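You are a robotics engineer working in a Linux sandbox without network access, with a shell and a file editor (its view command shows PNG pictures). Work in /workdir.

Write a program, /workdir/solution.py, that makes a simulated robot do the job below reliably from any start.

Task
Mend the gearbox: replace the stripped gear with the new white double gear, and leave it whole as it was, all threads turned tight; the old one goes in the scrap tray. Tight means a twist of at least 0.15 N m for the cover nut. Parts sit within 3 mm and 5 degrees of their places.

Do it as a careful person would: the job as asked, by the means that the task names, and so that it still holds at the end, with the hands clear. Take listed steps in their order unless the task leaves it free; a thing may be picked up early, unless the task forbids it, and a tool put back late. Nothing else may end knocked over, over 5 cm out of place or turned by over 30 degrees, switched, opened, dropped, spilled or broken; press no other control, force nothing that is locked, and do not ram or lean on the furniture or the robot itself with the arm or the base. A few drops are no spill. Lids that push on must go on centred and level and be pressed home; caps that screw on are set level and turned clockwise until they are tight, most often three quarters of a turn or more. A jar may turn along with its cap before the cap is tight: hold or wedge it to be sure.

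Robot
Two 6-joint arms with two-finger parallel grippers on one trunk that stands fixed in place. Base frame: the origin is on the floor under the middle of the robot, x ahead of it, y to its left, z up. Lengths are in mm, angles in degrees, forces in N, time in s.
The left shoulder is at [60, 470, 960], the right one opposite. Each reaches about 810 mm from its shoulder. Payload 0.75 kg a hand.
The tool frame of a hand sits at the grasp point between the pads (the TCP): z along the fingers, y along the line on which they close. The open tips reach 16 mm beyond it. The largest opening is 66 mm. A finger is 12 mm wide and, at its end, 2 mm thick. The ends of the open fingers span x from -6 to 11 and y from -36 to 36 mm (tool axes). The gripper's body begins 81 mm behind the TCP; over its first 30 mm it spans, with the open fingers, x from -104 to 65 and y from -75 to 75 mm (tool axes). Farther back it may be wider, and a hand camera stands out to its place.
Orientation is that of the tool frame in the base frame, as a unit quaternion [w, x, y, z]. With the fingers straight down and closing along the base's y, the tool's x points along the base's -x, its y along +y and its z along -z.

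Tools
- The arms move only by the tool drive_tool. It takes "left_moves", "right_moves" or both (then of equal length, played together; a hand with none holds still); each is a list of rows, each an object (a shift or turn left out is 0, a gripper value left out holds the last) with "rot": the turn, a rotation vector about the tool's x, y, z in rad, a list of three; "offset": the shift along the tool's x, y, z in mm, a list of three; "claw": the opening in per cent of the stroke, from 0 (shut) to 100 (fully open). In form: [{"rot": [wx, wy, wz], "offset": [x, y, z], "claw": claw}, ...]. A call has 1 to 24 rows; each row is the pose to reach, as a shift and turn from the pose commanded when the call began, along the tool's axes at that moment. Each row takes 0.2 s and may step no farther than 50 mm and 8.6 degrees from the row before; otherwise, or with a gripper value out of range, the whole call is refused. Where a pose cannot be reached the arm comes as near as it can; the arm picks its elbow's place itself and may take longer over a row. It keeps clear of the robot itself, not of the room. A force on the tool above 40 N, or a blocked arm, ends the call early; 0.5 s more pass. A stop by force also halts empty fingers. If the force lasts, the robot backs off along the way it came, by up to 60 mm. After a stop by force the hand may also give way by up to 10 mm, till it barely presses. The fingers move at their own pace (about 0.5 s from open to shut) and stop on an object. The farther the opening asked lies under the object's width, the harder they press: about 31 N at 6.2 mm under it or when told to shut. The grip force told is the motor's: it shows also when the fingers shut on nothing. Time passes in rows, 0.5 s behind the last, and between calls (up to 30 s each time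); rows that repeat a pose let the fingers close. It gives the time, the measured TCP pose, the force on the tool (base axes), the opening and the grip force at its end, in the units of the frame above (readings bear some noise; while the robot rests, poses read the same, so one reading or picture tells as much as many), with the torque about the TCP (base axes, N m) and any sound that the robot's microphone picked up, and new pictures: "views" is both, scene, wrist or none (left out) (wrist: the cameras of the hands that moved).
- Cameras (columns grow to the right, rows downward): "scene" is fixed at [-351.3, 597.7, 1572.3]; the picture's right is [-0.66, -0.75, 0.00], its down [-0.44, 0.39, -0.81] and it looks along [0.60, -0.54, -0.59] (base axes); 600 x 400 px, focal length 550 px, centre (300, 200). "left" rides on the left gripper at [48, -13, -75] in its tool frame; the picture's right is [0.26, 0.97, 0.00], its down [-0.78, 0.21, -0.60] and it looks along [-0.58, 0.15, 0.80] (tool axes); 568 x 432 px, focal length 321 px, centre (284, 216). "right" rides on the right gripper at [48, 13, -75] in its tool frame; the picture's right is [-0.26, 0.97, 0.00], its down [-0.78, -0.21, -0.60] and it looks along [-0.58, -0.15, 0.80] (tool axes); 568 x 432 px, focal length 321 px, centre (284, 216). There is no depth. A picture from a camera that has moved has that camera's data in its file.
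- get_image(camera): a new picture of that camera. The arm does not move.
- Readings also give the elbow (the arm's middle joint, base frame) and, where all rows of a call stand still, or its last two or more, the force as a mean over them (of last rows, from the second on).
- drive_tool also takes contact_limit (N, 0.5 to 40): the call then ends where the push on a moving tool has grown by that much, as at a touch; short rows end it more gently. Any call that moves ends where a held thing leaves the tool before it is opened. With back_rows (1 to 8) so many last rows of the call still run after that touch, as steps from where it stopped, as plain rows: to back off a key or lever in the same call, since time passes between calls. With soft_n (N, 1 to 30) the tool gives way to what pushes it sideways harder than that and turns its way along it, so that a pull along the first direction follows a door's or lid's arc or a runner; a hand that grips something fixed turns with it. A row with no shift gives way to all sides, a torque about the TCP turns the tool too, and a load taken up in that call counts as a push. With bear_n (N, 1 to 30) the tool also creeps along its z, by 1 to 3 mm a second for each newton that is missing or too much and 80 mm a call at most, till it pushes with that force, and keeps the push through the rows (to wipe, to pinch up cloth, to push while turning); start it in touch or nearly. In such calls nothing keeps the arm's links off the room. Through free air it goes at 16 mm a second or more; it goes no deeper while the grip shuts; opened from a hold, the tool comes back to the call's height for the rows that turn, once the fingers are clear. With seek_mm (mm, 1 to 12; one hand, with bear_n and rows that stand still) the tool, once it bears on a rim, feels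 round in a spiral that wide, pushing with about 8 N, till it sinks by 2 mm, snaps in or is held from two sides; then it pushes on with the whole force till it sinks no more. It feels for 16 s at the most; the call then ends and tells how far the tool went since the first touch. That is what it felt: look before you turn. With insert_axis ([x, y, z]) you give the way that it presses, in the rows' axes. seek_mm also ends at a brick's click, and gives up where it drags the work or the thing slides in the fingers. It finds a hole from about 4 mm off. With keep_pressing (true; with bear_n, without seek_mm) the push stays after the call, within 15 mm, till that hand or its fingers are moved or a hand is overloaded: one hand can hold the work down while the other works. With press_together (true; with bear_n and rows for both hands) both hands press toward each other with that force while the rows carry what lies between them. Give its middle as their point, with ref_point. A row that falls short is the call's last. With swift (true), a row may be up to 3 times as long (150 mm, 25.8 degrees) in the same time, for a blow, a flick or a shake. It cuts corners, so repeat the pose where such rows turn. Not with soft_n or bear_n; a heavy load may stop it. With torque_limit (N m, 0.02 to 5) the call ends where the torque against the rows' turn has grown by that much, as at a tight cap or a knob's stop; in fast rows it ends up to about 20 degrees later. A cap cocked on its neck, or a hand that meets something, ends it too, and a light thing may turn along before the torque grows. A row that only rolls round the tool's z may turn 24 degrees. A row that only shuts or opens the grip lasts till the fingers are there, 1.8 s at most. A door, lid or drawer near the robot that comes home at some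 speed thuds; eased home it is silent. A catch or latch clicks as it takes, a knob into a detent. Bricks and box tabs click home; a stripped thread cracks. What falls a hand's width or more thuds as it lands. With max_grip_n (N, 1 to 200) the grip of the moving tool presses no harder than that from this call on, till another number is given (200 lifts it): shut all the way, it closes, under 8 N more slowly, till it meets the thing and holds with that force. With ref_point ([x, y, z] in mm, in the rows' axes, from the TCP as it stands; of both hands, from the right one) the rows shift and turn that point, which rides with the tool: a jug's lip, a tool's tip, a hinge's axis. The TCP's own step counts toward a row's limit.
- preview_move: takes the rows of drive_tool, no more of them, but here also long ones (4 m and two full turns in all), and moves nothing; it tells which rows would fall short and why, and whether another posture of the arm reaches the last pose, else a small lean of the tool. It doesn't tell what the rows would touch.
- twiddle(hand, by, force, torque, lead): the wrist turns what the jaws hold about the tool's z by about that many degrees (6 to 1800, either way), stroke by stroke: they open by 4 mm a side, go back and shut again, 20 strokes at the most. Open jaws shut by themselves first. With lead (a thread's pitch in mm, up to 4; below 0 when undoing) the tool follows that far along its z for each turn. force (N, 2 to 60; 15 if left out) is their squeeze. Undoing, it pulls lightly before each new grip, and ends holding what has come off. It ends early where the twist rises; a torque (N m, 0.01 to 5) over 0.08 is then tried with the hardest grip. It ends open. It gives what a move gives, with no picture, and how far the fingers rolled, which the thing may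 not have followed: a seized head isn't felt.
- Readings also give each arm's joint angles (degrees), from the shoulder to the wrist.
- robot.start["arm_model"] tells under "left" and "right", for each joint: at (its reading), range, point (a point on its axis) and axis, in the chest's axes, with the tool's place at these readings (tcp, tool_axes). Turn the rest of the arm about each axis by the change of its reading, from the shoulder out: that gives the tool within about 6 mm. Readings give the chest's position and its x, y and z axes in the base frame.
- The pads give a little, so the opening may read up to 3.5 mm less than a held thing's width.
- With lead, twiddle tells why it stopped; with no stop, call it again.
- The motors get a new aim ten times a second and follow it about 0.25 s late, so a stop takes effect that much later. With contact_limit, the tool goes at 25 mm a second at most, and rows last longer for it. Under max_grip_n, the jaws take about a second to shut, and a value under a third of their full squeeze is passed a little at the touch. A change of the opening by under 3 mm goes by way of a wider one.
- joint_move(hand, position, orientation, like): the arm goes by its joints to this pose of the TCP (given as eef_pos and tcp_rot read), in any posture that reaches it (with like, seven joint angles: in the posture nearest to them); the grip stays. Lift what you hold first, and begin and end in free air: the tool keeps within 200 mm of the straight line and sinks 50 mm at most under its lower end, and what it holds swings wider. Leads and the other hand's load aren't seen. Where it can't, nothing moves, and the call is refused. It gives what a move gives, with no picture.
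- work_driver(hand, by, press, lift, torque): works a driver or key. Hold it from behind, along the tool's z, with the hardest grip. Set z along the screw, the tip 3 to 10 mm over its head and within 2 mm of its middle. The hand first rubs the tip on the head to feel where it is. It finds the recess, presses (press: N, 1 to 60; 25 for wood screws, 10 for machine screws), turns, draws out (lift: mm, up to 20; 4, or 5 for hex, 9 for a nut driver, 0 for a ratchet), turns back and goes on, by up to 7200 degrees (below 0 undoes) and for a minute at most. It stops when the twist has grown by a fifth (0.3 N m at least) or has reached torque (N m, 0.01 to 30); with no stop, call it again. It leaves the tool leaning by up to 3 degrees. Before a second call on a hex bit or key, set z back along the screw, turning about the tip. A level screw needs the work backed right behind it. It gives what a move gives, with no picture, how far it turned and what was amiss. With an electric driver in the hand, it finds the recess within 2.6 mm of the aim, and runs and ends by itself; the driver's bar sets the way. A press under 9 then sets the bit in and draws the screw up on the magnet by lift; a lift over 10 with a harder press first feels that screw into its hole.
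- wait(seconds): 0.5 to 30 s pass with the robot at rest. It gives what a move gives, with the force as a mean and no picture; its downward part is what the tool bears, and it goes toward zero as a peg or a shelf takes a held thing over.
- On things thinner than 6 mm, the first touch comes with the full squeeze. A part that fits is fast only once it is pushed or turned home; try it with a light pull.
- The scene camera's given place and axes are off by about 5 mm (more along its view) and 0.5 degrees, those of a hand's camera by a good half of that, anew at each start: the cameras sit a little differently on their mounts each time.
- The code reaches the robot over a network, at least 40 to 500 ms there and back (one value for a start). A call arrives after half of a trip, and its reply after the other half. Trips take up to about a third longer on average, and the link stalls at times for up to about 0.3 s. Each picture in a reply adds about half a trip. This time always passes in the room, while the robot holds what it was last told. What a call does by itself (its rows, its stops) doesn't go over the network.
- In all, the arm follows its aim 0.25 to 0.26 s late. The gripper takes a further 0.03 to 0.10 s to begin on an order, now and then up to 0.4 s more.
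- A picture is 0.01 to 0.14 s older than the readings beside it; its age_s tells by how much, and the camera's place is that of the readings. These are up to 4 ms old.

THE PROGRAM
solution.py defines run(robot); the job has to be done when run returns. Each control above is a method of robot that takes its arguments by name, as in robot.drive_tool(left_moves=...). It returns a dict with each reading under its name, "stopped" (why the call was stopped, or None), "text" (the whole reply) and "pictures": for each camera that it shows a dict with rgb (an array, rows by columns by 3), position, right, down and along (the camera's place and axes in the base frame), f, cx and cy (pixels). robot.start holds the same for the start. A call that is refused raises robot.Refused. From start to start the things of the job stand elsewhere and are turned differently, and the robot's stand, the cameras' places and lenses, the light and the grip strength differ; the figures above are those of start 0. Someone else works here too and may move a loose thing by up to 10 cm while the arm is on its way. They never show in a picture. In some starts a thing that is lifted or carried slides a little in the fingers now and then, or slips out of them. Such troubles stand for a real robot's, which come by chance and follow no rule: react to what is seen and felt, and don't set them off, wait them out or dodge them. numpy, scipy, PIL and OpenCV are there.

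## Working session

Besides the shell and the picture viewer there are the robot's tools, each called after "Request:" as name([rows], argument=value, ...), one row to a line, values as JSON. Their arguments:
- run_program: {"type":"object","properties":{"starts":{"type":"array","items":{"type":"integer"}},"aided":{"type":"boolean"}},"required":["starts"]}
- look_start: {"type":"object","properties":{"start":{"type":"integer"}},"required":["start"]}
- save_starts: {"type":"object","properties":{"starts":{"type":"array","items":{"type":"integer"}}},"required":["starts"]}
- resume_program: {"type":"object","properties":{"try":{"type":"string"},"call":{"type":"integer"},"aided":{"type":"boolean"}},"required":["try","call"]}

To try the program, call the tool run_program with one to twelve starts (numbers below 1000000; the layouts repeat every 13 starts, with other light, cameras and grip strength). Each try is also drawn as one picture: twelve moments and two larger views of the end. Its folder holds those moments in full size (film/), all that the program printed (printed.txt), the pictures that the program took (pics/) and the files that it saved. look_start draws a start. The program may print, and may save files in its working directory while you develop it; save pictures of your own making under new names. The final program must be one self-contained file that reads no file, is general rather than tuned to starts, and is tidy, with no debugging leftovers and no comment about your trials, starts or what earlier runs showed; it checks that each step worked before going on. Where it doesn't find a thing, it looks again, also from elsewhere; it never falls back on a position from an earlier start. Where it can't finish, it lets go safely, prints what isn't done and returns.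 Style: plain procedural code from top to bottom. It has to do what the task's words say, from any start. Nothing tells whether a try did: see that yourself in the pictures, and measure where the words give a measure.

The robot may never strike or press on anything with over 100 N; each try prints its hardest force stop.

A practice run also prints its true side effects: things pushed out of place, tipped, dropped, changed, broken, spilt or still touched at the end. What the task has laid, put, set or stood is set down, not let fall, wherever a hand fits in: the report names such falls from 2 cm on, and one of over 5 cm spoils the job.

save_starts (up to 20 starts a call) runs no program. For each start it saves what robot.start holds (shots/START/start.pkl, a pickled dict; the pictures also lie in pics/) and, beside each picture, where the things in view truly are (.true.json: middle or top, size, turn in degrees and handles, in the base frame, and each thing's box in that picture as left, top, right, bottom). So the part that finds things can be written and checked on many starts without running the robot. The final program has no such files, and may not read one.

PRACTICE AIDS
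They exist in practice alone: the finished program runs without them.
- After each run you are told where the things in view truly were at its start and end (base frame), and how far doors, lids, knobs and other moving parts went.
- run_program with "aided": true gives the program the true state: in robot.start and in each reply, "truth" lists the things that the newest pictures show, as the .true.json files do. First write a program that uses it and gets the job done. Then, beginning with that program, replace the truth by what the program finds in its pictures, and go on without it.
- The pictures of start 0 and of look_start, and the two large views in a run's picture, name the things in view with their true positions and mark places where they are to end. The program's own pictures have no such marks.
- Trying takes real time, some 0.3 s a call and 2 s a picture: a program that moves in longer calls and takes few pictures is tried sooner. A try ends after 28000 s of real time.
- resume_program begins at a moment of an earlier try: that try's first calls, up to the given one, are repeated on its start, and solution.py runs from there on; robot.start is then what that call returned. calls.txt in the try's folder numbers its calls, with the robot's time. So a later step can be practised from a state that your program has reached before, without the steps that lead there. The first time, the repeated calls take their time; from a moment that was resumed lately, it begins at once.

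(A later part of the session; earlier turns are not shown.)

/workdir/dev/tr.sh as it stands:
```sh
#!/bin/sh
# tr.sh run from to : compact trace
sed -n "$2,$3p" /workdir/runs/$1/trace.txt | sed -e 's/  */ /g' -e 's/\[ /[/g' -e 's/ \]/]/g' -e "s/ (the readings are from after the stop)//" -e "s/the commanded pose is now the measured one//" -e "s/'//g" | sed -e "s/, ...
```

```bash
cd /workdir && dev/tr.sh 017_start39 226 250 200; echo ...; dev/tr.sh 017_start39 392 440 150 | grep -v "relax<\|lift<"; echo ...; dev/tr.sh 017_start39 601 634 220
```

```text
184 t=318 r travel<retire [266.5 -402. 996.9] off [-1.7 0.2 5.7] F [0.8, 0.7, 2.4] -0.01 w 33.5 0.1 roll 21.5 
185 t=322 l travel<come_down [430.5 53.8 874.8] off [4.7 3.2 3.1] F [3.0, -3.0, 1.6] 0.0 w 66.0 0.2 roll 43.9 
 #186 gearbox [427.5 53.5 764.9] -99.6 [ge 0.80] T(424 51 769 y-97 t0) 
187 t=324 l lower<come_down [427.5 51. 842.6] off [5.2 3.7 3.8] F [2.5, -1.8, 1.5] 0.03 w 66.0 0.0 roll 47.7 
 #188 gearbox [427.4 54.4 765.7] -99.7 [ge 0.75] T(424 51 769 y-97 t0) 
189 t=326 l lower<come_down [426.4 50.8 820.2] off [4.7 3.1 3.3] F [1.7, -1.6, 1.9] 0.05 w 66.0 0.0 roll 48.2 
190 t=327 l relax<come_down [425.5 50.5 819.3] off [1.8 5.2 -10.2] F [0.6, -0.7, -0.5] 0.05 w 66.0 0.1 roll 48.3 
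 #191 gearbox [426.8 53.3 764.7] -100.0 [ge 0.79] T(424 51 769 y-97 t0) 
192 t=329 l set_claw<shut_on [425.9 50.3 819.5] off [2.2 5. -10.] F [-2.0, 3.4, -0.2] -0.02 w 42.8 32.9 roll 48.6 
193 t=331 l lift<take_off [425.3 50.2 843.2] off [-0.5 7.3 -29.4] F [-0.3, 1.2, -5.1] -0.02 w 42.8 33.3 roll 48.5 
 #194 take_off gearbox d [-0.6 0.3 0.1] tilt [-0.3 -0.2] in tool [4.4 2.2 78.8] slack 0.0 [co 0.81, ge 0.75] T(424 51 769 y-97 t0) 
 #194 gearbox [427.2 53.9 764.9] -99.9 [ge 0.75] T(424 51 769 y-97 t0) grip [4.4 0.1 17.9] rel [-0.6 -1.2 23.9] tilt [-0.6 0.2] yaw -0.1 H(423 51 830 y-97 t1)
!!!!! Once more: the cover slipped out of the hand []
----- recover cover [403.1 277.6 720.]
196 t=337 l lift<recover [404. 268.6 934.6] off [-1.9 -3.1 -15.6] F [-1.4, -0.1, -4.1] -0.03 w 0.0 25.8 roll 47.8 
197 t=340 l travel<view_from_above [365. 287.9 931.3] off [3.3 -7.1 4.6] F [0.5, 0.3, 2.0] 0.01 w 65.8 0.1 roll -4.5 
 #198 cover [386.6 260.8 721.3] -96.6 [co 0.19, co 0.31] T(383 257 724 y-93 t0) 
 fitted [blue gear, stripped gear] {left nut: 6.0, right nut: 6.0} None
 truth frame 424 51 769 y-97 t0; inion 430 95 772 y-97 t0; gear 389 -131 737 y9 t0; gear 420 19 789 y-98 t0; cover 383 257 724 y-93 t0; r nut 338 261 727 y-101 t0; r nut 426 -210 727 y-134 t0; gear 42
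 truth frame 424 51 769 y-97 t0; inion 430 95 772 y-97 t0; gear 389 -131 737 y9 t0; gear 420 19 789 y-98 t0; cover 383 257 724 y-93 t0; r nut 338 261 727 y-101 t0; r nut 426 -210 727 y-134 t0; gear 42
===== remove blue gear
199 t=344 l travel<come_down [420.5 23.9 854.3] off [0.3 -3.3 -2.6] F [-7.7, 11.8, -0.5] 0.03 w 32.8 0.0 roll -2.2 
 #200 gearbox [428.9 54.2 764.9] -99.3 [ge 0.83] T(424 51 769 y-97 t0) 
201 t=346 l lower<come_down [425.9 16.6 832.8] off [0.6 -7. 1.7] F [1.0, -1.3, 1.7] 0.03 w 32.8 0.1 roll -2.0 
 #202 gearbox [429.1 54.4 764.3] -99.5 [ge 0.80] T(424 51 769 y-97 t0) 
...
 settled False [-12.3 7.7 -21.] -> [-13.1 9.3 -21.1] slant 3.2 swing -0.5
 #333 cover [385.5 259.5 720.8] -97.9 [co 0.85] T(383 257 724 y-93 t0) 
334 t=545 l lower<settle [398.2 247.6 763.1] off [14.2 -11.7 26.7] F [-7.0, 7.1, 28.1] 0.08 w 65.5 0.1 roll 56.3 
336 t=548 l lower<settle [398.6 247.5 763.1] off [14.6 -11.8 26.7] F [-7.8, 6.9, 28.0] 0.07 w 65.5 0.1 roll 56.5 
338 t=550 l lower<settle [398.8 247.1 763.2] off [14.8 -12.2 26.8] F [-3.5, 4.3, 27.5] 0.16 w 65.8 0.1 roll 56.4 
340 t=553 l lower<settle [398.4 247.4 763.1] off [14.4 -11.9 26.7] F [-4.6, 4.4, 26.3] 0.16 w 65.8 0.2 roll 56.9 
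342 t=556 l lower<settle [397.1 248.2 763.] off [13.1 -11.1 26.6] F [-5.7, 4.8, 27.3] 0.07 w 65.5 0.1 roll 56.3 
344 t=558 l lower<settle [397.4 248. 763.1] off [13.4 -11.3 26.7] F [-7.9, 5.8, 28.8] 0.11 w 65.5 0.0 roll 56.4 
346 t=561 l lower<settle [397.8 247.7 762.9] off [13.8 -11.6 26.5] F [-6.1, 4.7, 29.9] 0.1 w 65.2 0.0 roll 55.9 
348 t=563 l lower<settle [398.2 247.7 763.1] off [14.2 -11.6 26.7] F [-6.8, 5.4, 26.7] 0.09 w 65.5 0.1 roll 56.3 
350 t=566 l lower<settle [398.6 247.4 763.1] off [14.6 -11.9 26.7] F [-6.8, 6.2, 28.2] 0.19 w 65.5 0.1 roll 56.2 
352 t=568 l lower<settle [398.7 247.2 763.] off [14.7 -12.1 26.6] F [-7.5, 6.8, 29.1] 0.14 w 65.5 0.1 roll 56.0 
 settled False [-13.1 9.3 -21.1] -> [-13.5 9.6 -21.] slant 3.2 swing -0.9
 #354 cover [385.7 259.5 720.7] -97.8 [co 0.85] T(383 257 724 y-93 t0) 
355 t=572 l lower<settle [398.7 247. 763.] off [14.5 -12.3 26.7] F [-5.9, 5.9, 27.3] 0.13 w 65.8 0.1 roll 56.1 
357 t=574 l lower<settle [398.8 247.1 763.] off [14.6 -12.2 26.7] F [-7.0, 5.7, 29.1] 0.15 w 65.5 0.1 roll 56.5 
359 t=577 l lower<settle [398.7 247.1 763.] off [14.5 -12.2 26.7] F [-5.2, 5.0, 26.7] 0.1 w 65.8 0.4 roll 56.4 
361 t=579 l lower<settle [398.7 247. 763.] off [14.5 -12.3 26.7] F [-3.3, 3.6, 27.8] 0.18 w 65.8 0.0 roll 56.4 
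363 t=582 l lower<settle [396.7 248.5 763.] off [12.5 -10.8 26.7] F [-5.4, 4.5, 26.7] 0.05 w 65.5 0.1 roll 56.4 
365 t=584 l lower<settle [397.4 248.4 763.1] off [13.2 -10.9 26.8] F [-7.5, 5.7, 29.7] 0.13 w 65.0 0.0 roll 56.4 
367 t=587 l lower<settle [398.1 248. 763.2] off [13.9 -11.3 26.9] F [-5.0, 3.7, 27.5] 0.09 w 65.5 0.1 roll 56.2 
369 t=589 l lower<settle [398.3 247.8 763.1] off [14.1 -11.5 26.8] F [-7.4, 4.3, 29.4] 0.12 w 65.5 0.0 roll 56.4 
371 t=592 l lower<settle [398.4 247.7 763.2] off [14.2 -11.6 26.9] F [-7.0, 6.0, 28.0] 0.12 w 65.5 0.0 roll 56.3 
373 t=594 l lower<settle [397.7 247.5 763.2] off [13.5 -11.8 26.9] F [-5.2, 4.1, 24.2] 0.07 w 65.8 0.5 roll 56.3 
 settled False [-13.4 9.6 -21.1] -> [-12.4 9.2 -21.3] slant 2.9 swing -0.5
!!!!! Once more: the left hand does not settle at the cover []
375 t=598 l travel<come_down [386.5 255.2 800.7] off [2.3 -4.1 9.4] F [0.7, -0.7, 2.7] -0.02 w 65.8 0.1 roll 58.2 
 #376 cover [385.8 259.6 720.9] -97.6 [co 0.91] T(383 257 724 y-93 t0) 
377 t=600 l lower<come_down [386. 256. 762.5] off [3. -4.7 7.5] F [1.2, -1.1, 3.0] 0.01 w 65.8 0.1 roll 57.4 
...
517 t=826 l travel<come_down [337.5 262.6 797.2] off [3.1 -3.4 7.7] F [2.0, -0.4, 2.4] 0.0 w 32.8 0.1 roll -7.4 
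 #518 left nut [332.4 265.3 721.2] 0.0 [le 0.84] T(329 262 727 y-101 t0) 
519 t=828 l lower<come_down [334.2 261.7 763.8] off [2.6 -5.2 7.8] F [1.4, -1.5, 3.0] -0.05 w 32.8 0.0 roll -8.2 
 #520 left nut [332. 264.7 720.7] 0.0 [le 0.81] T(329 262 727 y-101 t0) 
521 t=830 l lower<come_down [331.4 266. 739.5] off [-0.4 -2.1 6.2] F [-3.2, 1.8, 1.9] 0.02 w 32.8 0.1 roll -8.9 
522 t=831 l relax<come_down [332.2 265.1 739.2] off [-3.6 0.1 -1.8] F [-1.1, 0.7, -2.7] 0.03 w 32.8 0.1 roll -8.9 
 #523 left nut [332.2 264.4 720.] -0.0 [le 0.73] T(329 262 727 y-101 t0) 
524 t=832 l nudge<settle [334.9 263.1 739.3] off [-3.3 0.6 -1.7] F [-1.6, 1.8, -1.1] 0.01 w 32.8 0.0 roll -8.9 
 settled True [2.4 -2.5 1.3] -> [-0.3 -0.5 1.2] slant 0.3 swing 0.4
525 t=834 l set_claw<shut_on [335.8 262.1 739.5] off [-2.4 -0.4 -1.5] F [0.7, -0.3, 0.2] 0.06 w 20.5 32.7 roll -9.3 
526 t=835 l lift<pick_up [340. 260.6 772.1] off [-3. 1.7 -8.6] F [0.7, -2.0, -4.2] -0.05 w 20.5 32.5 roll -8.1 
528 t=839 l travel<come_down [436.1 116.6 887.] off [0.8 -0.6 9.] F [1.7, -1.5, 2.9] 0.01 w 20.5 32.7 roll -38.6 
 #529 gearbox [418.2 43.6 765.7] -103.0 [le 0.81, ge 0.84] T(419 38 769 y-100 t0) grip [4.1 0.1 18.9] rel [1.2 -2.6 57.8] tilt [0.7 -0.2] H(429 113 875 y-74 t1)
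530 t=841 l lower<come_down [438.3 115.3 858.8] off [-0. -2.4 7.6] F [-0.5, 1.0, 1.8] 0.01 w 20.5 33.0 roll -39.0 
 #531 gearbox [418.1 43.7 765.4] -103.1 [le 0.81, ge 0.83] T(419 38 769 y-100 t0) grip [4.1 0.1 18.9] rel [1.9 -0.3 29.9] tilt [0.1 0.1] H(431 111 847 y-73 t1)
532 t=843 l lower<come_down [439.4 115.7 843.5] off [0.3 -3.7 9.2] F [0.4, -1.1, 2.1] 0.01 w 20.5 32.7 roll -39.0 
533 t=844 l relax<come_down [439.2 117.3 842.8] off [-1.9 -0.3 -3.2] F [-1.8, 1.5, -1.1] 0.01 w 20.5 33.1 roll -39.2 
 #534 gearbox [417.7 43.6 765.4] -103.2 [le 0.80, ge 0.83] T(419 38 769 y-100 t0) grip [4.2 0.1 18.9] rel [-0.4 0.2 14.] tilt [0. -0.1] H(432 113 831 y-73 t0)
535 t=845 l work_home<put_on [439.1 117.6 841.] off [0.1 -2. 7.4] F [-2.8, 2.5, 1.1] 0.04 w 20.5 32.9 roll -39.2 
536 t=847 l press_on<work_home [441.2 115.3 836.5] off [2.2 -4.3 12.6] F [0.3, 0.2, 12.6] 0.0 w 20.5 32.7 roll -39.2 
 #537 gearbox [417.6 43.8 765.4] -103.3 [le 0.83, ge 0.79] T(419 38 769 y-100 t0) grip [4.2 0.2 18.8] rel [1.4 2.7 7.7] tilt [0.4 -0.3] H(434 111 825 y-73 t1)
538 t=858 l press_on<work_home [431.3 112.1 836.4] off [-7.7 -7.5 12.5] F [7.2, -8.1, 8.2] -0.01 w 20.5 33.2 roll -40.6 [the left tool went since the first touch: [-10.2, -3.1, -0.1]]
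 #539 gearbox [417.5 43.4 765.] -103.2 [le 0.81, ge 0.86] T(419 38 769 y-100 t0) grip [4.2 0.1 18.7] rel [6.3 -6. 8.1] tilt [0.3 0.] H(422 109 823 y-73 t1)
540 t=861 l lift<put_on [429. 114.5 866.5] off [-15. -0.3 -12.] F [-0.9, 0.2, -4.1] -0.02 w 20.5 32.9 roll -40.2 
 #541 gearbox [418.2 43.3 765.5] -103.0 [le 0.79, ge 0.86] T(419 38 769 y-100 t0) grip [4.2 0. 18.8] rel [4.5 -9.4 37.7] tilt [-0.2 0.1] H(422 110 855 y-73 t1)
542 t=864 l travel<park [365.8 265. 777.8] off [-7.1 -6.6 13.2] F [0.8, -1.1, 1.5] 0.05 w 20.5 33.5 roll -8.4 
544 t=868 l touch_down<park [367.8 267.8 739.2] off [0. 0. 0.] F [0.5, -0.8, 3.2] -0.05 w 20.5 32.4 roll -9.0 stopped in row 10 (left hand): the force on the tool changed by as much as was asked; the commanded pose now l
545 t=869 l relax<let_go [367.6 268.5 739.3] off [2.3 -1. 5.] F [0.3, 0.2, 3.8] -0.03 w 20.5 33.1 roll -9.1 
546 t=870 l set_claw<let_go [366.4 269.4 738.8] off [1.1 -0.1 4.5] F [-2.8, 2.0, 1.2] -0.02 w 32.5 0.0 roll -9.1 
547 t=872 l lift<let_go [366.7 269.1 770.1] off [-3.5 2.9 -8.9] F [2.6, -3.4, -5.0] -0.02 w 32.5 0.0 roll -8.4 
 #548 left nut [364.7 270. 720.3] -32.7 [le 0.79, le 0.76] T(362 267 727 y-97 t0) 
!!!!! Once more: the left nut did not go on []
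549 t=875 l travel<come_down [377.4 273.1 789.7] off [3.2 -1.9 7.1] F [1.3, -2.3, 2.1] 0.03 w 32.5 0.0 roll -5.7 
 #550 left nut [364.7 271.3 720.8] -32.7 [le 0.82] T(362 267 727 y-97 t0) 
```

```bash
cd /workdir/dev; cat mk.sh; wc -l core.py models.py find.py motion.py see.py job.py trace.py; cat core.py
```

```text
#!/bin/sh
cd /workdir; cat dev/core.py dev/models.py dev/find.py dev/motion.py dev/see.py dev/job.py "$@" > solution.py; python -m py_compile solution.py && echo built; python -m pyflakes solution.py 2>/dev/null
  235 core.py
   90 models.py
  124 find.py
  259 motion.py
  214 see.py
  554 job.py
   80 trace.py
 1556 total
import cv2
import numpy as np
from scipy.ndimage import gaussian_filter, gaussian_filter1d, map_coordinates
from scipy.spatial.transform import Rotation

TABLE = 720.0
DOWN = np.diag([-1.0, 1.0, -1.0])
STATE = {}


# ---------------------------------------------------------------- geometry

def turn(vector):
    return Rotation.from_rotvec(vector).as_matrix()


def turn_vector(R):
    return Rotation.from_matrix(R).as_rotvec()


def frame(p=(0, 0, 0), R=np.eye(3)):
    T = np.eye(4)
    T[:3, :3], T[:3, 3] = R, p
    return T


def shift(x=0.0, y=0.0, z=0.0):
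    return frame((x, y, z))


def spin(degrees):
    return frame(R=turn([0, 0, np.radians(degrees)]))


def inv(T):
    return np.linalg.inv(T)


def apply(T, points):
    return np.asarray(points, float) @ T[:3, :3].T + T[:3, 3]


def step(x):
    return frame(x[:3], turn(x[3:]))


def unstep(T):
    return np.r_[T[:3, 3], turn_vector(T[:3, :3])]


def heading(T):
    return np.degrees(np.arctan2(T[1, 0], T[0, 0]))


def wrap(degrees, period=360.0):
    return (degrees + period / 2) % period - period / 2


def apart(A, B):
    return np.hypot(*(A[:2, 3] - B[:2, 3]))


def about(point, R):
    return frame(point) @ frame(R=R) @ inv(frame(point))


def upright(T, z):
    return shift(T[0, 3], T[1, 3], z) @ spin(heading(T))


def read_pose(reply, hand):
    w, x, y, z = reply[hand + "_tcp_rot"]
    return frame(reply[hand + "_eef_pos"], Rotation.from_quat([x, y, z, w]).as_matrix())


# ---------------------------------------------------------------- pictures

def make_view(picture):
    axes = np.array([picture["right"], picture["down"], picture["along"]]).T
    rgb = np.asarray(picture["rgb"], float)
    smooth = gaussian_filter(rgb, (0.6, 0.6, 0))
    return {"pose": frame(picture["position"], Rotation.from_matrix(axes).as_matrix()),
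            "f": picture["f"], "centre": np.array([picture["cx"], picture["cy"]]) - 0.5, "rgb": smooth,
            "light": np.log(smooth.mean(2) + 25),
            "red": 2.5 * (smooth[..., 0] - smooth[..., 2]) / (smooth[..., 0] + smooth[..., 2] + 40),
            "free": np.ones(rgb.shape[:2], np.uint8), "haze": np.ones(rgb.shape[:2], np.float32)}


def project(view, points):
    c = apply(inv(view["pose"]), points)
    return c[..., :2] / np.maximum(c[..., 2:], 1.0) * view["f"] + view["centre"]


def sample(image, pixels, outside=0.0):
    return map_coordinates(image, [pixels[..., 1], pixels[..., 0]], order=1, cval=outside, output=float)


def finger_points(width, side):
    shape = np.array([[9, 0, 16], [-1.4, 0, 16], [8.3, 2.2, 16], [-1.4, 2, 16], [17, 0, -40], [-18, 0, -40],
                      [20, 25, -40], [-18, 25, -40], [20, 0, -58], [-26, 0, -58], [22, 34, -58], [-26, 34, -58.0]])
    return (shape + [0, width / 2, 0]) * [1, side, 1]


def hull_of(view, points):
    return cv2.convexHull(np.clip(project(view, points), -3000, 3000).astype(np.int32))


def hide(view, points, margin=3):
    hull = hull_of(view, points)
    cv2.fillConvexPoly(view["free"], hull, 0)
    cv2.polylines(view["free"], [hull], True, 0, 2 * margin)


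# ---------------------------------------------------------------- edge models
# An edge point is a row: place (3), direction (3; the body lies to its left seen from above), how much
# lighter and how much redder the outside is expected to be (0, 0: any contrast).

DARK, BRIGHT, GREY, RED, ANY = (1, 0), (-1, 0), (0, 1), (0, -1), (0, 0)


def edges(points, directions, look):
    points = np.asarray(points, float)
    return np.c_[points, np.broadcast_to(directions, points.shape), np.tile(look, (len(points), 1))]


def line(a, b, look, spacing=3.0):
    a, b = np.array(a, float), np.array(b, float)
    length = np.linalg.norm(b - a)
    count = max(2, int(length / spacing))
    return edges(a + np.outer((np.arange(count) + 0.5) / count, b - a), (b - a) / length, look)


def circle(x, y, z, radius, look, count=24, first=0.0, span=2 * np.pi):
    a = first + span * (np.arange(count) + 0.5) / count
    out = np.c_[np.cos(a), np.sin(a), 0 * a]
    return edges(out * radius + [x, y, z], np.cross([0, 0, 1], out), look)


def rectangle(half_x, half_y, z, corner, look):
    x, y = half_x - corner, half_y - corner
    return np.vstack([line((half_x, -y, z), (half_x, y, z), look), line((x, half_y, z), (-x, half_y, z), look),
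                      line((-half_x, y, z), (-half_x, -y, z), look), line((-x, -half_y, z), (x, -half_y, z), look)])


def cylinder(eye, x, y, radius, bottom, top, outline, rim, count=12):
    """The outline of an upright cylinder as seen from the eye, and the near rim of its top."""
    toward = np.arctan2(eye[1] - y, eye[0] - x)
    half = np.arccos(min(1.0, radius / np.hypot(eye[0] - x, eye[1] - y)))
    parts = [circle(x, y, top, radius, outline, count, toward + half, 2 * np.pi - 2 * half)]
    if half > 0.5:
        parts += [circle(x, y, top, radius, rim, count, toward - half, 2 * half),
                  circle(x, y, bottom, radius, outline, count, toward - half, 2 * half)]
        for side, (a, b) in ((1, (bottom, top)), (-1, (top, bottom))):
            u, v = x + radius * np.cos(toward + side * half), y + radius * np.sin(toward + side * half)
            parts.append(line((u, v, a), (u, v, b), outline))
    return np.vstack(parts)


def unhidden(model, eye, solids):
    """Drops the edge points that lie behind one of the upright cylinders (x, y, radius, bottom, top)."""
    P = model[:, :3]
    keep = np.ones(len(P), bool)
    for x, y, radius, bottom, top in solids:
        for z in np.linspace(bottom, top, int((top - bottom) / 2) + 2):
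            hit = P[:, :2] + (eye[:2] - P[:, :2]) * ((z - P[:, 2]) / (eye[2] - P[:, 2]))[:, None]
            keep &= (P[:, 2] > z - 0.5) | (np.hypot(hit[:, 0] - x, hit[:, 1] - y) > radius)
    return model[keep]


def edge_profiles(view, T, model, reach):
    """Edge strength across each visible edge point, and how the point moves across with the body's pose."""
    P = model[:, :3]
    at = project(view, apply(T, P))
    along = project(view, apply(T, P + 0.5 * model[:, 3:6])) - at
    length = np.linalg.norm(along, axis=1)
    seen = (sample(view["free"], at) > 0.9) & (length > 0.3 * np.median(length))
    model, P, at, along = model[seen], P[seen], at[seen], along[seen] / length[seen, None]
    across = np.c_[-along[:, 1], along[:, 0]]
    offsets = np.arange(-reach, reach + 0.01, 0.5)
    spots = at[:, None] + np.arange(-reach - 1, reach + 1.01, 0.5)[:, None] * across[:, None]
    rise = []
    for name in ("light", "red"):
        value = sum(sample(view[name], spots + k * along[:, None]) for k in (-1, 0, 1)) / 3
        rise.append(value[:, 4:] - value[:, :-4])
    free = sample(view["free"], spots) > 0.9
    look = model[:, 6:8]
    strength = np.where(look.any(1)[:, None], look[:, :1] * rise[0] + look[:, 1:] * rise[1], np.hypot(*rise))
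    strength = np.maximum(strength, 0) * (free[:, 4:] & free[:, :-4]) * sample(view["haze"], spots[:, 2:-2])
    size = [0.1] * 3 + [0.001] * 3
    slopes = [((project(view, apply(T @ step(np.eye(6)[k] * size[k]), P)) - at) * across).sum(1) / size[k]
              for k in range(6)]
    return offsets, strength, np.array(slopes).T, model


def fit(view, T, build, spread):
    """Fits an edge model to a picture. build(eye) gives the model; spread is the doubt about T in the body's axes
    (mm and degrees). Returns the pose, the share of the visible points that lie on an edge, and their number.
    The share is marked down unless the edges hold the body both lengthwise and crosswise."""
    sigma = np.r_[spread[:3], np.radians(spread[3:])]
    guess = T
    scale = view["f"] / np.linalg.norm(T[:3, 3] - view["pose"][:3, 3])
    reach = int(np.clip(2.5 * scale * max(spread[:2]) + 4, 6, 45))
    offsets, strength, slopes, model = edge_profiles(view, T, build(apply(inv(T), view["pose"][:3, 3])), reach)
    if len(slopes) < 12:
        return T, 0.0, 0
    gain = gaussian_filter1d(strength / (strength + 0.08), 1.5, axis=1)
    gain -= gain.mean(1, keepdims=True)
    random = np.random.default_rng(0)
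    tries = random.normal(size=(3000, 6)) * sigma
    for _ in range(7):
        index = np.clip(np.rint(2 * (tries @ slopes.T + reach)).astype(int), 0, len(offsets) - 1)
        score = gain[np.arange(len(slopes)), index].sum(1) - 0.5 * ((tries / sigma) ** 2).sum(1)
        kept = tries[np.argsort(-score)[:40]]
        mixed = kept[random.integers(40, size=(3, 1000))]
        tries = np.vstack([kept, mixed[0] + 0.5 * (mixed[1] - mixed[2])])
    T = T @ step(kept[0])
    for tolerance in (2.5, 1.8, 1.2, 1.0):
        offsets, strength, slopes, model = edge_profiles(view, T, build(apply(inv(T), view["pose"][:3, 3])), 5)
        if len(slopes) < 12:
            return guess, 0.0, 0
        inner = strength[:, 1:-1]
        peaks = (inner >= strength[:, :-2]) & (inner > strength[:, 2:])
        bend = np.minimum(strength[:, :-2] - 2 * inner + strength[:, 2:], -1e-9)
        places = offsets[1:-1] + 0.25 * np.clip((strength[:, :-2] - strength[:, 2:]) / bend, -2, 2)
        worth = peaks * inner ** 2 / (inner ** 2 + 0.05 ** 2)
        x, before = np.zeros(6), unstep(inv(guess) @ T)
        for _ in range(5):
            weight = worth * np.exp(-0.5 * ((places - (slopes @ x)[:, None]) / tolerance) ** 2)
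            pick = np.arange(len(slopes)), weight.argmax(1)
            weighted = slopes.T * weight[pick] / 0.8 ** 2
            x = np.linalg.solve(weighted @ slopes + np.diag(sigma ** -2.0), weighted @ places[pick] - before / sigma ** 2)
        T = T @ step(x)
    STATE["last_fit"] = (model, weight[pick], slopes)
    telling = slopes[:, :2] ** 2
    return T, min(weight[pick].mean(), *(1.4 * weight[pick] @ telling / telling.sum(0))), len(slopes)
```

```bash
cd /workdir/dev; cat job.py | head -420
```

```text
# ---------------------------------------------------------------- taking and setting down

NUTS = ("left nut", "right nut")
THREAD = 6.0
STROKE = 330.0
ADVANCE = 0.91
TIGHT = 0.15
AJAR = 50


def seat(name, z=None):
    level = SEATS[name][1] + STATE["slack"].get(name, 0.0)
    return STATE["where"]["gearbox"] @ shift(SEATS[name][0], 0, level if z is None else z)


def entry(name):
    return SHAFT_TOP if name.endswith("gear") else STUD_TOP


def hover(name):
    return seat(name, entry(name) + 4.5)


def height(hand):
    return held_pose(hand)[2, 3] - STATE["where"]["gearbox"][2, 3]


def holder(name):
    return next((hand for hand in HANDS if STATE[hand]["holds"] == name), None)


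def opening(name):
    return 100 if name == "cover" else AJAR


def grip_pose(hand, name, P, tilt, flip=0):
    """The hand's pose for a part at P: on the hub of a gear, else low on its sides."""
    tips = {"nut": 4.5, "cover": 2.5}.get(kind(name), HEIGHTS[kind(name)] - 10)
    over_tips = 5.5 * np.cos(np.radians(tilt)) + 6 * np.sin(np.radians(tilt))
    yaw = heading(P) + flip if name == "cover" else bearing(hand, P)
    return tool_pose(apply(P, [0, 0, tips + over_tips]), yaw, tilt, (3, 0, 10.5))


def choose_grip(name, *places, hands=HANDS):
    """The hand, and the least tilt, with which a part can be held at all of the places."""
    options = []
    for hand in hands:
        for flip in (0, 180) if name == "cover" else (0,):
            for tilt in range(0, 49, 2):
                poses = [grip_pose(hand, name, P, tilt, flip) for P in places]
                swing = max(abs(wrap(facing(T) - bearing(hand, T))) for T in poses)
                longest = max(stretch(hand, T) for T in poses)
                if longest <= REACH and swing < 150:
                    options.append((10 * tilt + 0.1 * longest + 0.2 * swing, hand, tilt, flip))
                    break
    return min(options)[1:] if options else None


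def come_down(hand, name, goal, tolerance, claw=None, back=(55, 22)):
    """Approaches goal(), which follows what is seen of the named thing, and settles there.
    An empty hand comes along its fingers, a full one from straight above."""
    def short(by):
        T = shift(z=by) @ goal() if STATE[hand]["holds"] else goal() @ shift(z=-by)
        return raised(hand, T, T[2, 3])

    make_room_for(hand)
    for _ in range(2):
        known = goal()
        travel(hand, short(back[0]), claw)
        expect(hand, name, FAR)
        if apart(known, goal()) < 10:
            break
    lower(hand, short(back[1]))
    expect(hand, name)
    lower(hand, goal())
    relax(hand)
    for _ in range(3):
        expect(hand, name)
        known = tool(hand)
        if settle(hand, goal(), *tolerance) and np.linalg.norm(known[:3, 3] - tool(hand)[:3, 3]) < 8:
            return
    raise Failed(f"the {hand} hand does not settle at the {name}")


def shut_on(hand, name):
    why = set_claw(hand, 0)
    size = {"nut": 21, "cover": 43}.get(kind(name), 17)
    if why or abs(width(hand) - size) > 2.5 + 1.5 * (name == "cover"):
        set_claw(hand, opening(name))
        lift(hand, 30)
        raise Failed(f"the fingers missed the {name}")


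def take_hold(hand, name, P):
    shut_on(hand, name)
    grip = inv(tool(hand)) @ P
    grip[1, 3] = 0.0
    if name != "cover":
        grip = grip @ spin(facing(tool(hand)) - heading(P))
    STATE[hand].update(holds=name, grip=grip)


def let_go(hand, name):
    STATE[hand]["holds"] = None
    relax(hand)
    set_claw(hand, opening(name))
    lift(hand, 35)


def placing(hand, P, swing=0.0):
    """The hand's pose that has the held part at P. With a round part it faces away from the shoulder, plus swing."""
    T = P @ inv(STATE[hand]["grip"])
    if STATE[hand]["holds"] == "cover":
        return T
    return about(P[:3, 3], spin(bearing(hand, P) + swing - facing(T))[:3, :3]) @ T


def touch_down(hand, P):
    """Lowers the held part from above P until it meets something, and tells whether it then stands at P."""
    goal = shift(z=-3 - 8 / stiffness(hand)) @ placing(hand, P)
    for limit in (8, 12, 16, 20):
        stopped = follow(hand, [aim_for(hand, goal)], pace=5, contact_limit=limit)
        if not stopped or push(hand) > 5 or held_pose(hand)[2, 3] - P[2, 3] < 2.5:
            break
    return held_pose(hand)[2, 3] - P[2, 3] < 6


def park(hand, next_hand=None):
    name = STATE[hand]["holds"]
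    make_room_for(hand)
    P = parking_place(hand, next_hand or hand)
    travel(hand, shift(z=35) @ placing(hand, P))
    look(hand)
    if not touch_down(hand, P):
        STATE["blocked"].append((name, P))
        lift(hand, 30)
        raise Failed(f"something lies under the {name}")
    STATE["where"][name] = upright(held_pose(hand), TABLE)
    let_go(hand, name)
    check(hand, name)


def pick_up(name, hand, tilt, flip):
    margin = 3.0 * (name == "cover")
    come_down(hand, name, lambda: shift(z=margin) @ grip_pose(hand, name, STATE["where"][name], tilt, flip),
              (2.0, 2.2), opening(name))
    if margin:
        sink(hand, margin + 3)
    take_hold(hand, name, STATE["where"][name])
    del STATE["where"][name]
    lift(hand, 30)
    look(hand)


def fetch(name, target):
    """Gets a part into a hand that can take it to target(), setting it down nearer on the way if need be."""
    for _ in range(4):
        hand = holder(name)
        if hand and stretch(hand, placing(hand, target())) < REACH + 8:
            return hand
        nearest = min(HANDS, key=lambda h: stretch(h, grip_pose(h, name, target(), 0)))
        if hand:
            park(hand, nearest)
        if kind(name) == "nut":
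            bring_within_reach()
        grip = choose_grip(name, STATE["where"][name], target())
        if not grip or grip[1] > (0 if kind(name) == "nut" else 48):
            grip = choose_grip(name, STATE["where"][name], hands=[nearest]) or choose_grip(name, STATE["where"][name])
        if not grip:
            break
        pick_up(name, *grip)
    raise Failed(f"the {name} lies out of reach")


def parking_place(hand, next_hand):
    """A clear place on the table for the held part, not far off and well within reach of the next hand."""
    name, here = STATE[hand]["holds"], tool(hand)
    room = clearance(bare_wood(), name)
    outline = np.vstack([footprint(name), grid((0,), (-45, 45) if name == "cover" else (-22, 22))])
    to_box, offset, places = inv(STATE["where"]["gearbox"]), heading(held_pose(hand)) - facing(here), []
    for x, y in grid(np.arange(290, 640, 10), np.arange(-560, 561, 10)):
        place = shift(x, y, TABLE)
        u, v, _ = apply(to_box, place[:3, 3])
        from_box = np.hypot(max(0, abs(u) - STUD_X), v)
        if from_box < 85 or room_at(room, place, grid((0,), (0,))) < 18 or distance(hand, place) < 260:
            continue
        merit = 0.4 * min(from_box, 120) - 0.12 * apart(place, here) - 0.25 * max(0, distance(next_hand, place) - 470)
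        for swing in (-60, -30, 0, 30, 60) if name == "cover" else (0,):
            P = place @ spin(bearing(hand, place) + swing + offset)
            gap = room_at(room, P, outline)
            if gap >= 8:
                places.append((merit + min(gap, 40) - 0.03 * abs(swing), P))
    for _, P in sorted(places, key=lambda item: -item[0]):
        if stretch(hand, placing(hand, P)) < REACH - 15:
            return P
    raise Failed(f"there is no room on the table for the {name}")


# ---------------------------------------------------------------- sliding the gearbox

def stud_stretch(hand, box, name):
    return stretch(hand, grip_pose(hand, name, box @ shift(SEATS[name][0], 0, STUD_TOP + 4.5), 0))


def studs_stretch(box):
    return max(min(stud_stretch(hand, box, name) for hand in HANDS) for name in NUTS)


def nearer_place():
    """The closest clear place for the gearbox at which an upright hand reaches each stud."""
    box = STATE["where"]["gearbox"]
    table = np.zeros((len(MAP_X), len(MAP_Y)), np.uint8)
    wood = cv2.morphologyEx(bare_wood(), cv2.MORPH_OPEN, np.ones((7, 7), np.uint8))
    cv2.fillConvexPoly(table, cv2.convexHull(cv2.findNonZero(wood)), 1)
    room = clearance(table, "gearbox")
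    shifts = [(x, y, a) for x in range(-120, 21, 5) for y in range(-80, 81, 5) for a in range(-18, 19, 6)]
    for x, y, a in sorted(shifts, key=lambda s: np.hypot(s[0], s[1]) + 0.8 * abs(s[2])):
        P = shift(x, y) @ box @ spin(a)
        if room_at(room, P, footprint("gearbox")) > 12 and studs_stretch(P) < REACH - 10:
            return P
    raise Failed("there is no room to draw the gearbox nearer")


def slide_gearbox(destination):
    """Takes the gearbox by its cover and slides it over the table to destination()."""
    grip = choose_grip("cover", seat("cover"), destination() @ shift(z=SEATS["cover"][1]))
    if not grip:
        raise Failed("the gearbox is out of reach")
    hand, tilt, flip = grip
    come_down(hand, "gearbox", lambda: grip_pose(hand, "cover", seat("cover"), tilt, flip), (3, 2.2), 100)
    before, goal = STATE["where"]["gearbox"], destination()
    shut_on(hand, "cover")
    start = tool(hand)
    for _ in range(2):
        rest = goal @ inv(before) @ start @ inv(tool(hand))
        follow(hand, [upright(rest, 0) @ STATE[hand]["aim"]], pace=5, turn_pace=2)
    STATE["where"]["gearbox"] = upright(tool(hand) @ inv(start) @ before, before[2, 3])
    press(hand, 3)
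    let_go(hand, "cover")
    check(hand, "gearbox")


def bring_within_reach():
    if studs_stretch(STATE["where"]["gearbox"]) > REACH:
        slide_gearbox(nearer_place)


def slide_back():
    for _ in range(3):
        off = inv(STATE["home"]) @ STATE["where"]["gearbox"]
        if apart(off, shift()) < 25 and abs(heading(off)) < 16:
            return
        slide_gearbox(lambda: STATE["home"])
    raise Failed("the gearbox does not stay in its place")


# ---------------------------------------------------------------- the cover nuts

def round_nut(hand, name, yaw, pad=1.2):
    """The pose that has the pads round a nut on its stud, and their tips clear of the cover."""
    T = tool_pose(seat(name, COVER_TOP + 6.5 + 0.6 * STATE["slack"][name])[:3, 3], yaw, 0, (pad, 0, 16))
    if stretch(hand, T) > REACH + 10:
        raise Failed(f"the {name} is too far away")
    return T


def go_to_nut(name):
    bring_within_reach()
    hand = min(HANDS, key=lambda h: stud_stretch(h, STATE["where"]["gearbox"], name))
    way = bearing(hand, seat(name))
    yaw = way + wrap(heading(seat(name)) - way, 180)
    come_down(hand, "gearbox", lambda: round_nut(hand, name, yaw), (3, 2.2), AJAR)
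    return hand


def new_grip(hand, name, at_roll, pad=1.2):
    """Opens, rolls back, centres the fingers on the nut as it is then seen and shuts them again."""
    send(hand, [(STILL, AJAR)] + rolling(at_roll - roll(hand), AJAR))
    view = look(hand)
    sight(hand, "gearbox", view=view)
    known = seat(name)
    T, share = fit_thing(view, name, known, (2.5, 0.8, 0.15, 0))
    if share > 0.55:
        STATE["where"]["gearbox"] = shift(*(T - known)[:2, 3]) @ STATE["where"]["gearbox"]
    elif STATE["slack"][name] > THREAD - 2:
        STATE["fitted"].remove(name)
        STATE[hand]["lost"] = (name, upright(known, TABLE))
    if share <= 0.55 or not settle(hand, round_nut(hand, name, facing(tool(hand)), pad), 1.1, 2.5):
        leave_nut(hand)
        raise Failed(f"the fingers are not round the {name}")
    shut_on(hand, name)


def leave_nut(hand):
    relax(hand)
    send(hand, [(STILL, AJAR)] + rolling(-roll(hand), AJAR))
    lift(hand, 35)
    check(hand, "gearbox")


def unscrew(hand, name):
    """Turns a nut a little past the end of its thread and keeps hold of it."""
    for _ in range(int(np.ceil((THREAD + 0.3 - STATE["slack"][name]) / ADVANCE))):
        new_grip(hand, name, STROKE / 2)
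        if not STATE["slack"][name]:
            press(hand, 10)
            send(hand, rolling(-40, pace=6))
            relax(hand)
        send(hand, rolling(-STROKE / 2 - roll(hand)))
        STATE["slack"][name] = min(THREAD, STATE["slack"][name] + ADVANCE)


def tighten(name):
    hand = go_to_nut(name)
    for _ in range(12):
        new_grip(hand, name, -STROKE / 2)
        why = send(hand, rolling(STROKE, pace=23.9 if STATE["slack"][name] > 2 else 13.8), torque_limit=0.1)
        STATE["slack"][name] = max(0.0, STATE["slack"][name] - ADVANCE * (roll(hand) / STROKE + 0.5))
        if why and pull_tight(hand, name):
            break
    else:
        leave_nut(hand)
        raise Failed(f"the {name} does not come tight")
    leave_nut(hand)
    if STATE["slack"][name] > 2.5:
        remove(name)
        raise Failed(f"the {name} jammed before it was down")
    STATE["slack"][name] = 0.0


def pull_tight(hand, name):
    """Turns a nut slowly till it takes the full twist, and then somewhat farther. Tells whether it came to that.
    The hand presses down meanwhile, so that the gearbox stays put."""
    new_grip(hand, name, min(roll(hand), 80), 3.2)
    press(hand, 8)
    if not send(hand, rolling(60, pace=3), torque_limit=TIGHT):
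        return False
    press(hand, 8)
    send(hand, rolling(18, pace=3))
    return True


# ---------------------------------------------------------------- taking off and putting on

def take_off(name, onward=None):
    """Lifts a part off the gearbox, in a grip that also suits the place where it goes next."""
    if kind(name) == "nut":
        hand = go_to_nut(name)
        unscrew(hand, name)
    else:
        grip = choose_grip(name, seat(name), *([] if onward is None else [onward])) or choose_grip(name, seat(name))
        if not grip:
            raise Failed(f"the {name} is out of reach")
        hand, tilt, flip = grip
        come_down(hand, "gearbox", lambda: grip_pose(hand, name, seat(name), tilt, flip), (1.8, 2.2), opening(name))
    take_hold(hand, name, seat(name))
    start = tool(hand)
    STATE["fitted"].remove(name)
    if kind(name) != "nut":
        STATE["slack"].pop(name, None)
    lift(hand, entry(name) - height(hand) + 12)
    if kind(name) == "nut":
        send(hand, rolling(-roll(hand)))
        start = start @ spin(facing(start) - facing(tool(hand)))
    view = look(hand)
    box, share = fit_thing(view, "gearbox", STATE["where"]["gearbox"], LOOSE)
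    if share > 0.55 and (inv(box) @ held_pose(hand))[2, 3] < entry(name):
        follow(hand, [aim_for(hand, start)], pace=5)
        STATE["fitted"].add(name)
        if kind(name) == "nut":
            STATE["slack"][name] = THREAD - 1.5 * ADVANCE
        let_go(hand, name)
        raise Failed(f"the {name} has not come free")
    check(hand, "gearbox", view)
    return hand


def twisted(hand, angle):
    """The aim, turned about the held part's own axis."""
    aim = STATE[hand]["aim"]
    return about(held_pose(hand)[:3, 3] - tool(hand)[:3, 3] + aim[:3, 3], spin(angle)[:3, :3]) @ aim


def press_on(hand, turns=(0,), rest=2, **options):
    """Bears down on the held part while turning it to each of the angles."""
    down = -STATE[hand]["aim"][2, :3]
    follow(hand, [twisted(hand, angle) for angle in turns], rest=rest, bear_n=5, insert_axis=down.tolist(), **options)


def free_gear(hand, name):
    """Takes the load off a gear that sticks, sets it upright on its shaft and turns it on by a third of a tooth."""
    follow(hand, [eased(hand, 0.9 * play(hand))])
    nudge(hand, seat(name)[:3, 3] - apply(held_pose(hand), [0, 0, HEIGHTS[name] - 5]), 0)
    follow(hand, [twisted(hand, 5)])
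    follow(hand, [eased(hand, 0)])


def work_home(hand, name):
    """Presses the held part down its pins, feeling for their tips and for the gaps between teeth."""
    home, before = SEATS[name][1] + THREAD * (kind(name) == "nut"), np.inf
    follow(hand, [eased(hand, 0)])
    press_on(hand, rest=int((entry(name) - home) / 3) + 5)
    for tries in range(9):
        sight(hand, "gearbox")
        level, miss = height(hand), apart(held_pose(hand), seat(name))
        if level < home + 2.2 and miss < (2.2 + 0.8 * tries if kind(name) == "nut" else 6):
            return True
        if miss > 6 or tries == 8:
            return False
        if level > entry(name) - 3 or kind(name) == "nut":
            press_on(hand, seek_mm=4)
        elif name == "cover":
            press_on(hand, (1.5, -1.5, 0), turn_pace=0.5)
        else:
            if level > before - 2 or slant(held_pose(hand)) > 3.5:
                free_gear(hand, name)
            press_on(hand, (10, -10, 0), turn_pace=3)
        before = level
```

```bash
cd /workdir/dev; cat job.py | tail -n +421
```

```text
def best_swing(hand, name):
    """The held part hides least of the gearbox where the camera looks across it."""
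    across = wrap(heading(seat(name)) + 90 - bearing(hand, seat(name)), 180)
    for swing in np.linspace(np.clip(across, -60, 60), 0, 7):
        if stretch(hand, placing(hand, hover(name), swing)) < REACH + 2:
            break
    return swing


def put_on(name):
    hand = fetch(name, lambda: hover(name))
    swing = best_swing(hand, name)
    come_down(hand, "gearbox", lambda: placing(hand, hover(name), swing), (0.8, 2.5, 0.4 if name == "cover" else 10),
              back=(42, 18))
    if not work_home(hand, name):
        lift(hand, entry(name) - height(hand) + 25)
        check(hand, "gearbox")
        park(hand)
        raise Failed(f"the {name} did not go on")
    if kind(name) == "nut":
        STATE["slack"][name] = THREAD
    STATE["fitted"].add(name)
    let_go(hand, name)
    check(hand, "gearbox")


def remove(name):
    hand = take_off(name) if name in STATE["fitted"] else holder(name)
    if hand:
        park(hand)


def scrap(name):
    def floor():
        return upright(STATE["where"]["tray"], TABLE + 4)

    if name in STATE["fitted"]:
        take_off(name, floor())
    hand = fetch(name, floor)
    visit(hand, "tray")
    hand = fetch(name, floor)
    travel(hand, shift(z=40) @ placing(hand, floor()))
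    look(hand)
    if not touch_down(hand, floor()):
        lift(hand, 30)
        raise Failed(f"the {name} does not stand in the tray")
    STATE["where"][name] = upright(held_pose(hand), TABLE + 4)
    let_go(hand, name)
    visit(hand, "tray")
    check(hand, name)
    if apart(STATE["where"][name], floor()) > 32:
        raise Failed(f"the {name} is not in the tray")


def refit(name):
    if name in STATE["fitted"] and kind(name) != "nut" and name in STATE["slack"]:
        take_off(name)
    if name not in STATE["fitted"]:
        put_on(name)
    if kind(name) == "nut":
        tighten(name)


def on_its_pin(hand, name):
    """Tells whether a part that has slipped is on the gearbox, and notes how far above its seat it rests."""
    view = view_from_above(hand, seat(name), 170)
    STATE["fitted"].add(name)
    sight(hand, "gearbox", FAR, view)
    heights = np.arange(SEATS[name][1], entry(name) + 1, 4)
    T, share = best(fit_thing(view, name, seat(name, z), (1, 1.5, 1, 1)) for z in heights)
    above = (inv(seat(name, SEATS[name][1])) @ T)[2, 3]
    if share < 0.55 or apart(T, seat(name)) > 4:
        STATE["fitted"].remove(name)
    elif kind(name) != "nut" and above > 2.5:
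        STATE["slack"][name] = above
    return name in STATE["fitted"]


def recover(hand):
    """Finds the part that has slipped out of the hand, back on the gearbox or on the table."""
    name, last = STATE[hand]["lost"]
    lift(hand, 30)
    if apart(last, seat(name)) > 30 or not on_its_pin(hand, name):
        STATE["where"][name] = last
        search(hand, name)
    STATE[hand]["lost"] = None


def attempt(action, *arguments):
    """Does a step, beginning it anew from how things then are whenever something goes wrong."""
    for tries_left in range(4, -1, -1):
        try:
            for hand in HANDS:
                if STATE[hand]["lost"]:
                    recover(hand)
            return action(*arguments)
        except Failed as trouble:
            if not tries_left:
                raise
            print("Once more:", trouble)


def withdraw(hand):
    """Sets down what the hand holds and takes the hand out of the way."""
    if STATE[hand]["holds"]:
        park(hand)
    if width(hand) < 30:
        relax(hand)
        set_claw(hand, AJAR)
    retire(hand)


def run(robot):
    STATE.update(robot=robot, reply=robot.start, where={}, views=[], blocked=[],
                 slack=dict.fromkeys(NUTS, 0.0), fitted={*NUTS, "cover", "blue gear", "stripped gear"})
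    set_up_arms(robot.start)
    steps = [(remove, name) for name in (*NUTS, "cover", "blue gear")] + [(scrap, "stripped gear")]
    steps += [(refit, name) for name in ("white gear", "blue gear", "cover", *NUTS[::-1])] + [(slide_back,)]
    try:
        survey()
        while steps:
            attempt(*steps[0])
            steps.pop(0)
    except Failed as trouble:
        print("Stopped:", trouble)
        print("Not done:", "; ".join(" ".join((action.__name__, *names)) for action, *names in steps))
    for hand in sorted(HANDS, key=lambda h: tool(h)[2, 3]):
        STATE[hand]["lost"] = None
        try:
            attempt(withdraw, hand)
        except Failed as trouble:
            print(f"The {hand} hand is not clear:", trouble)
```

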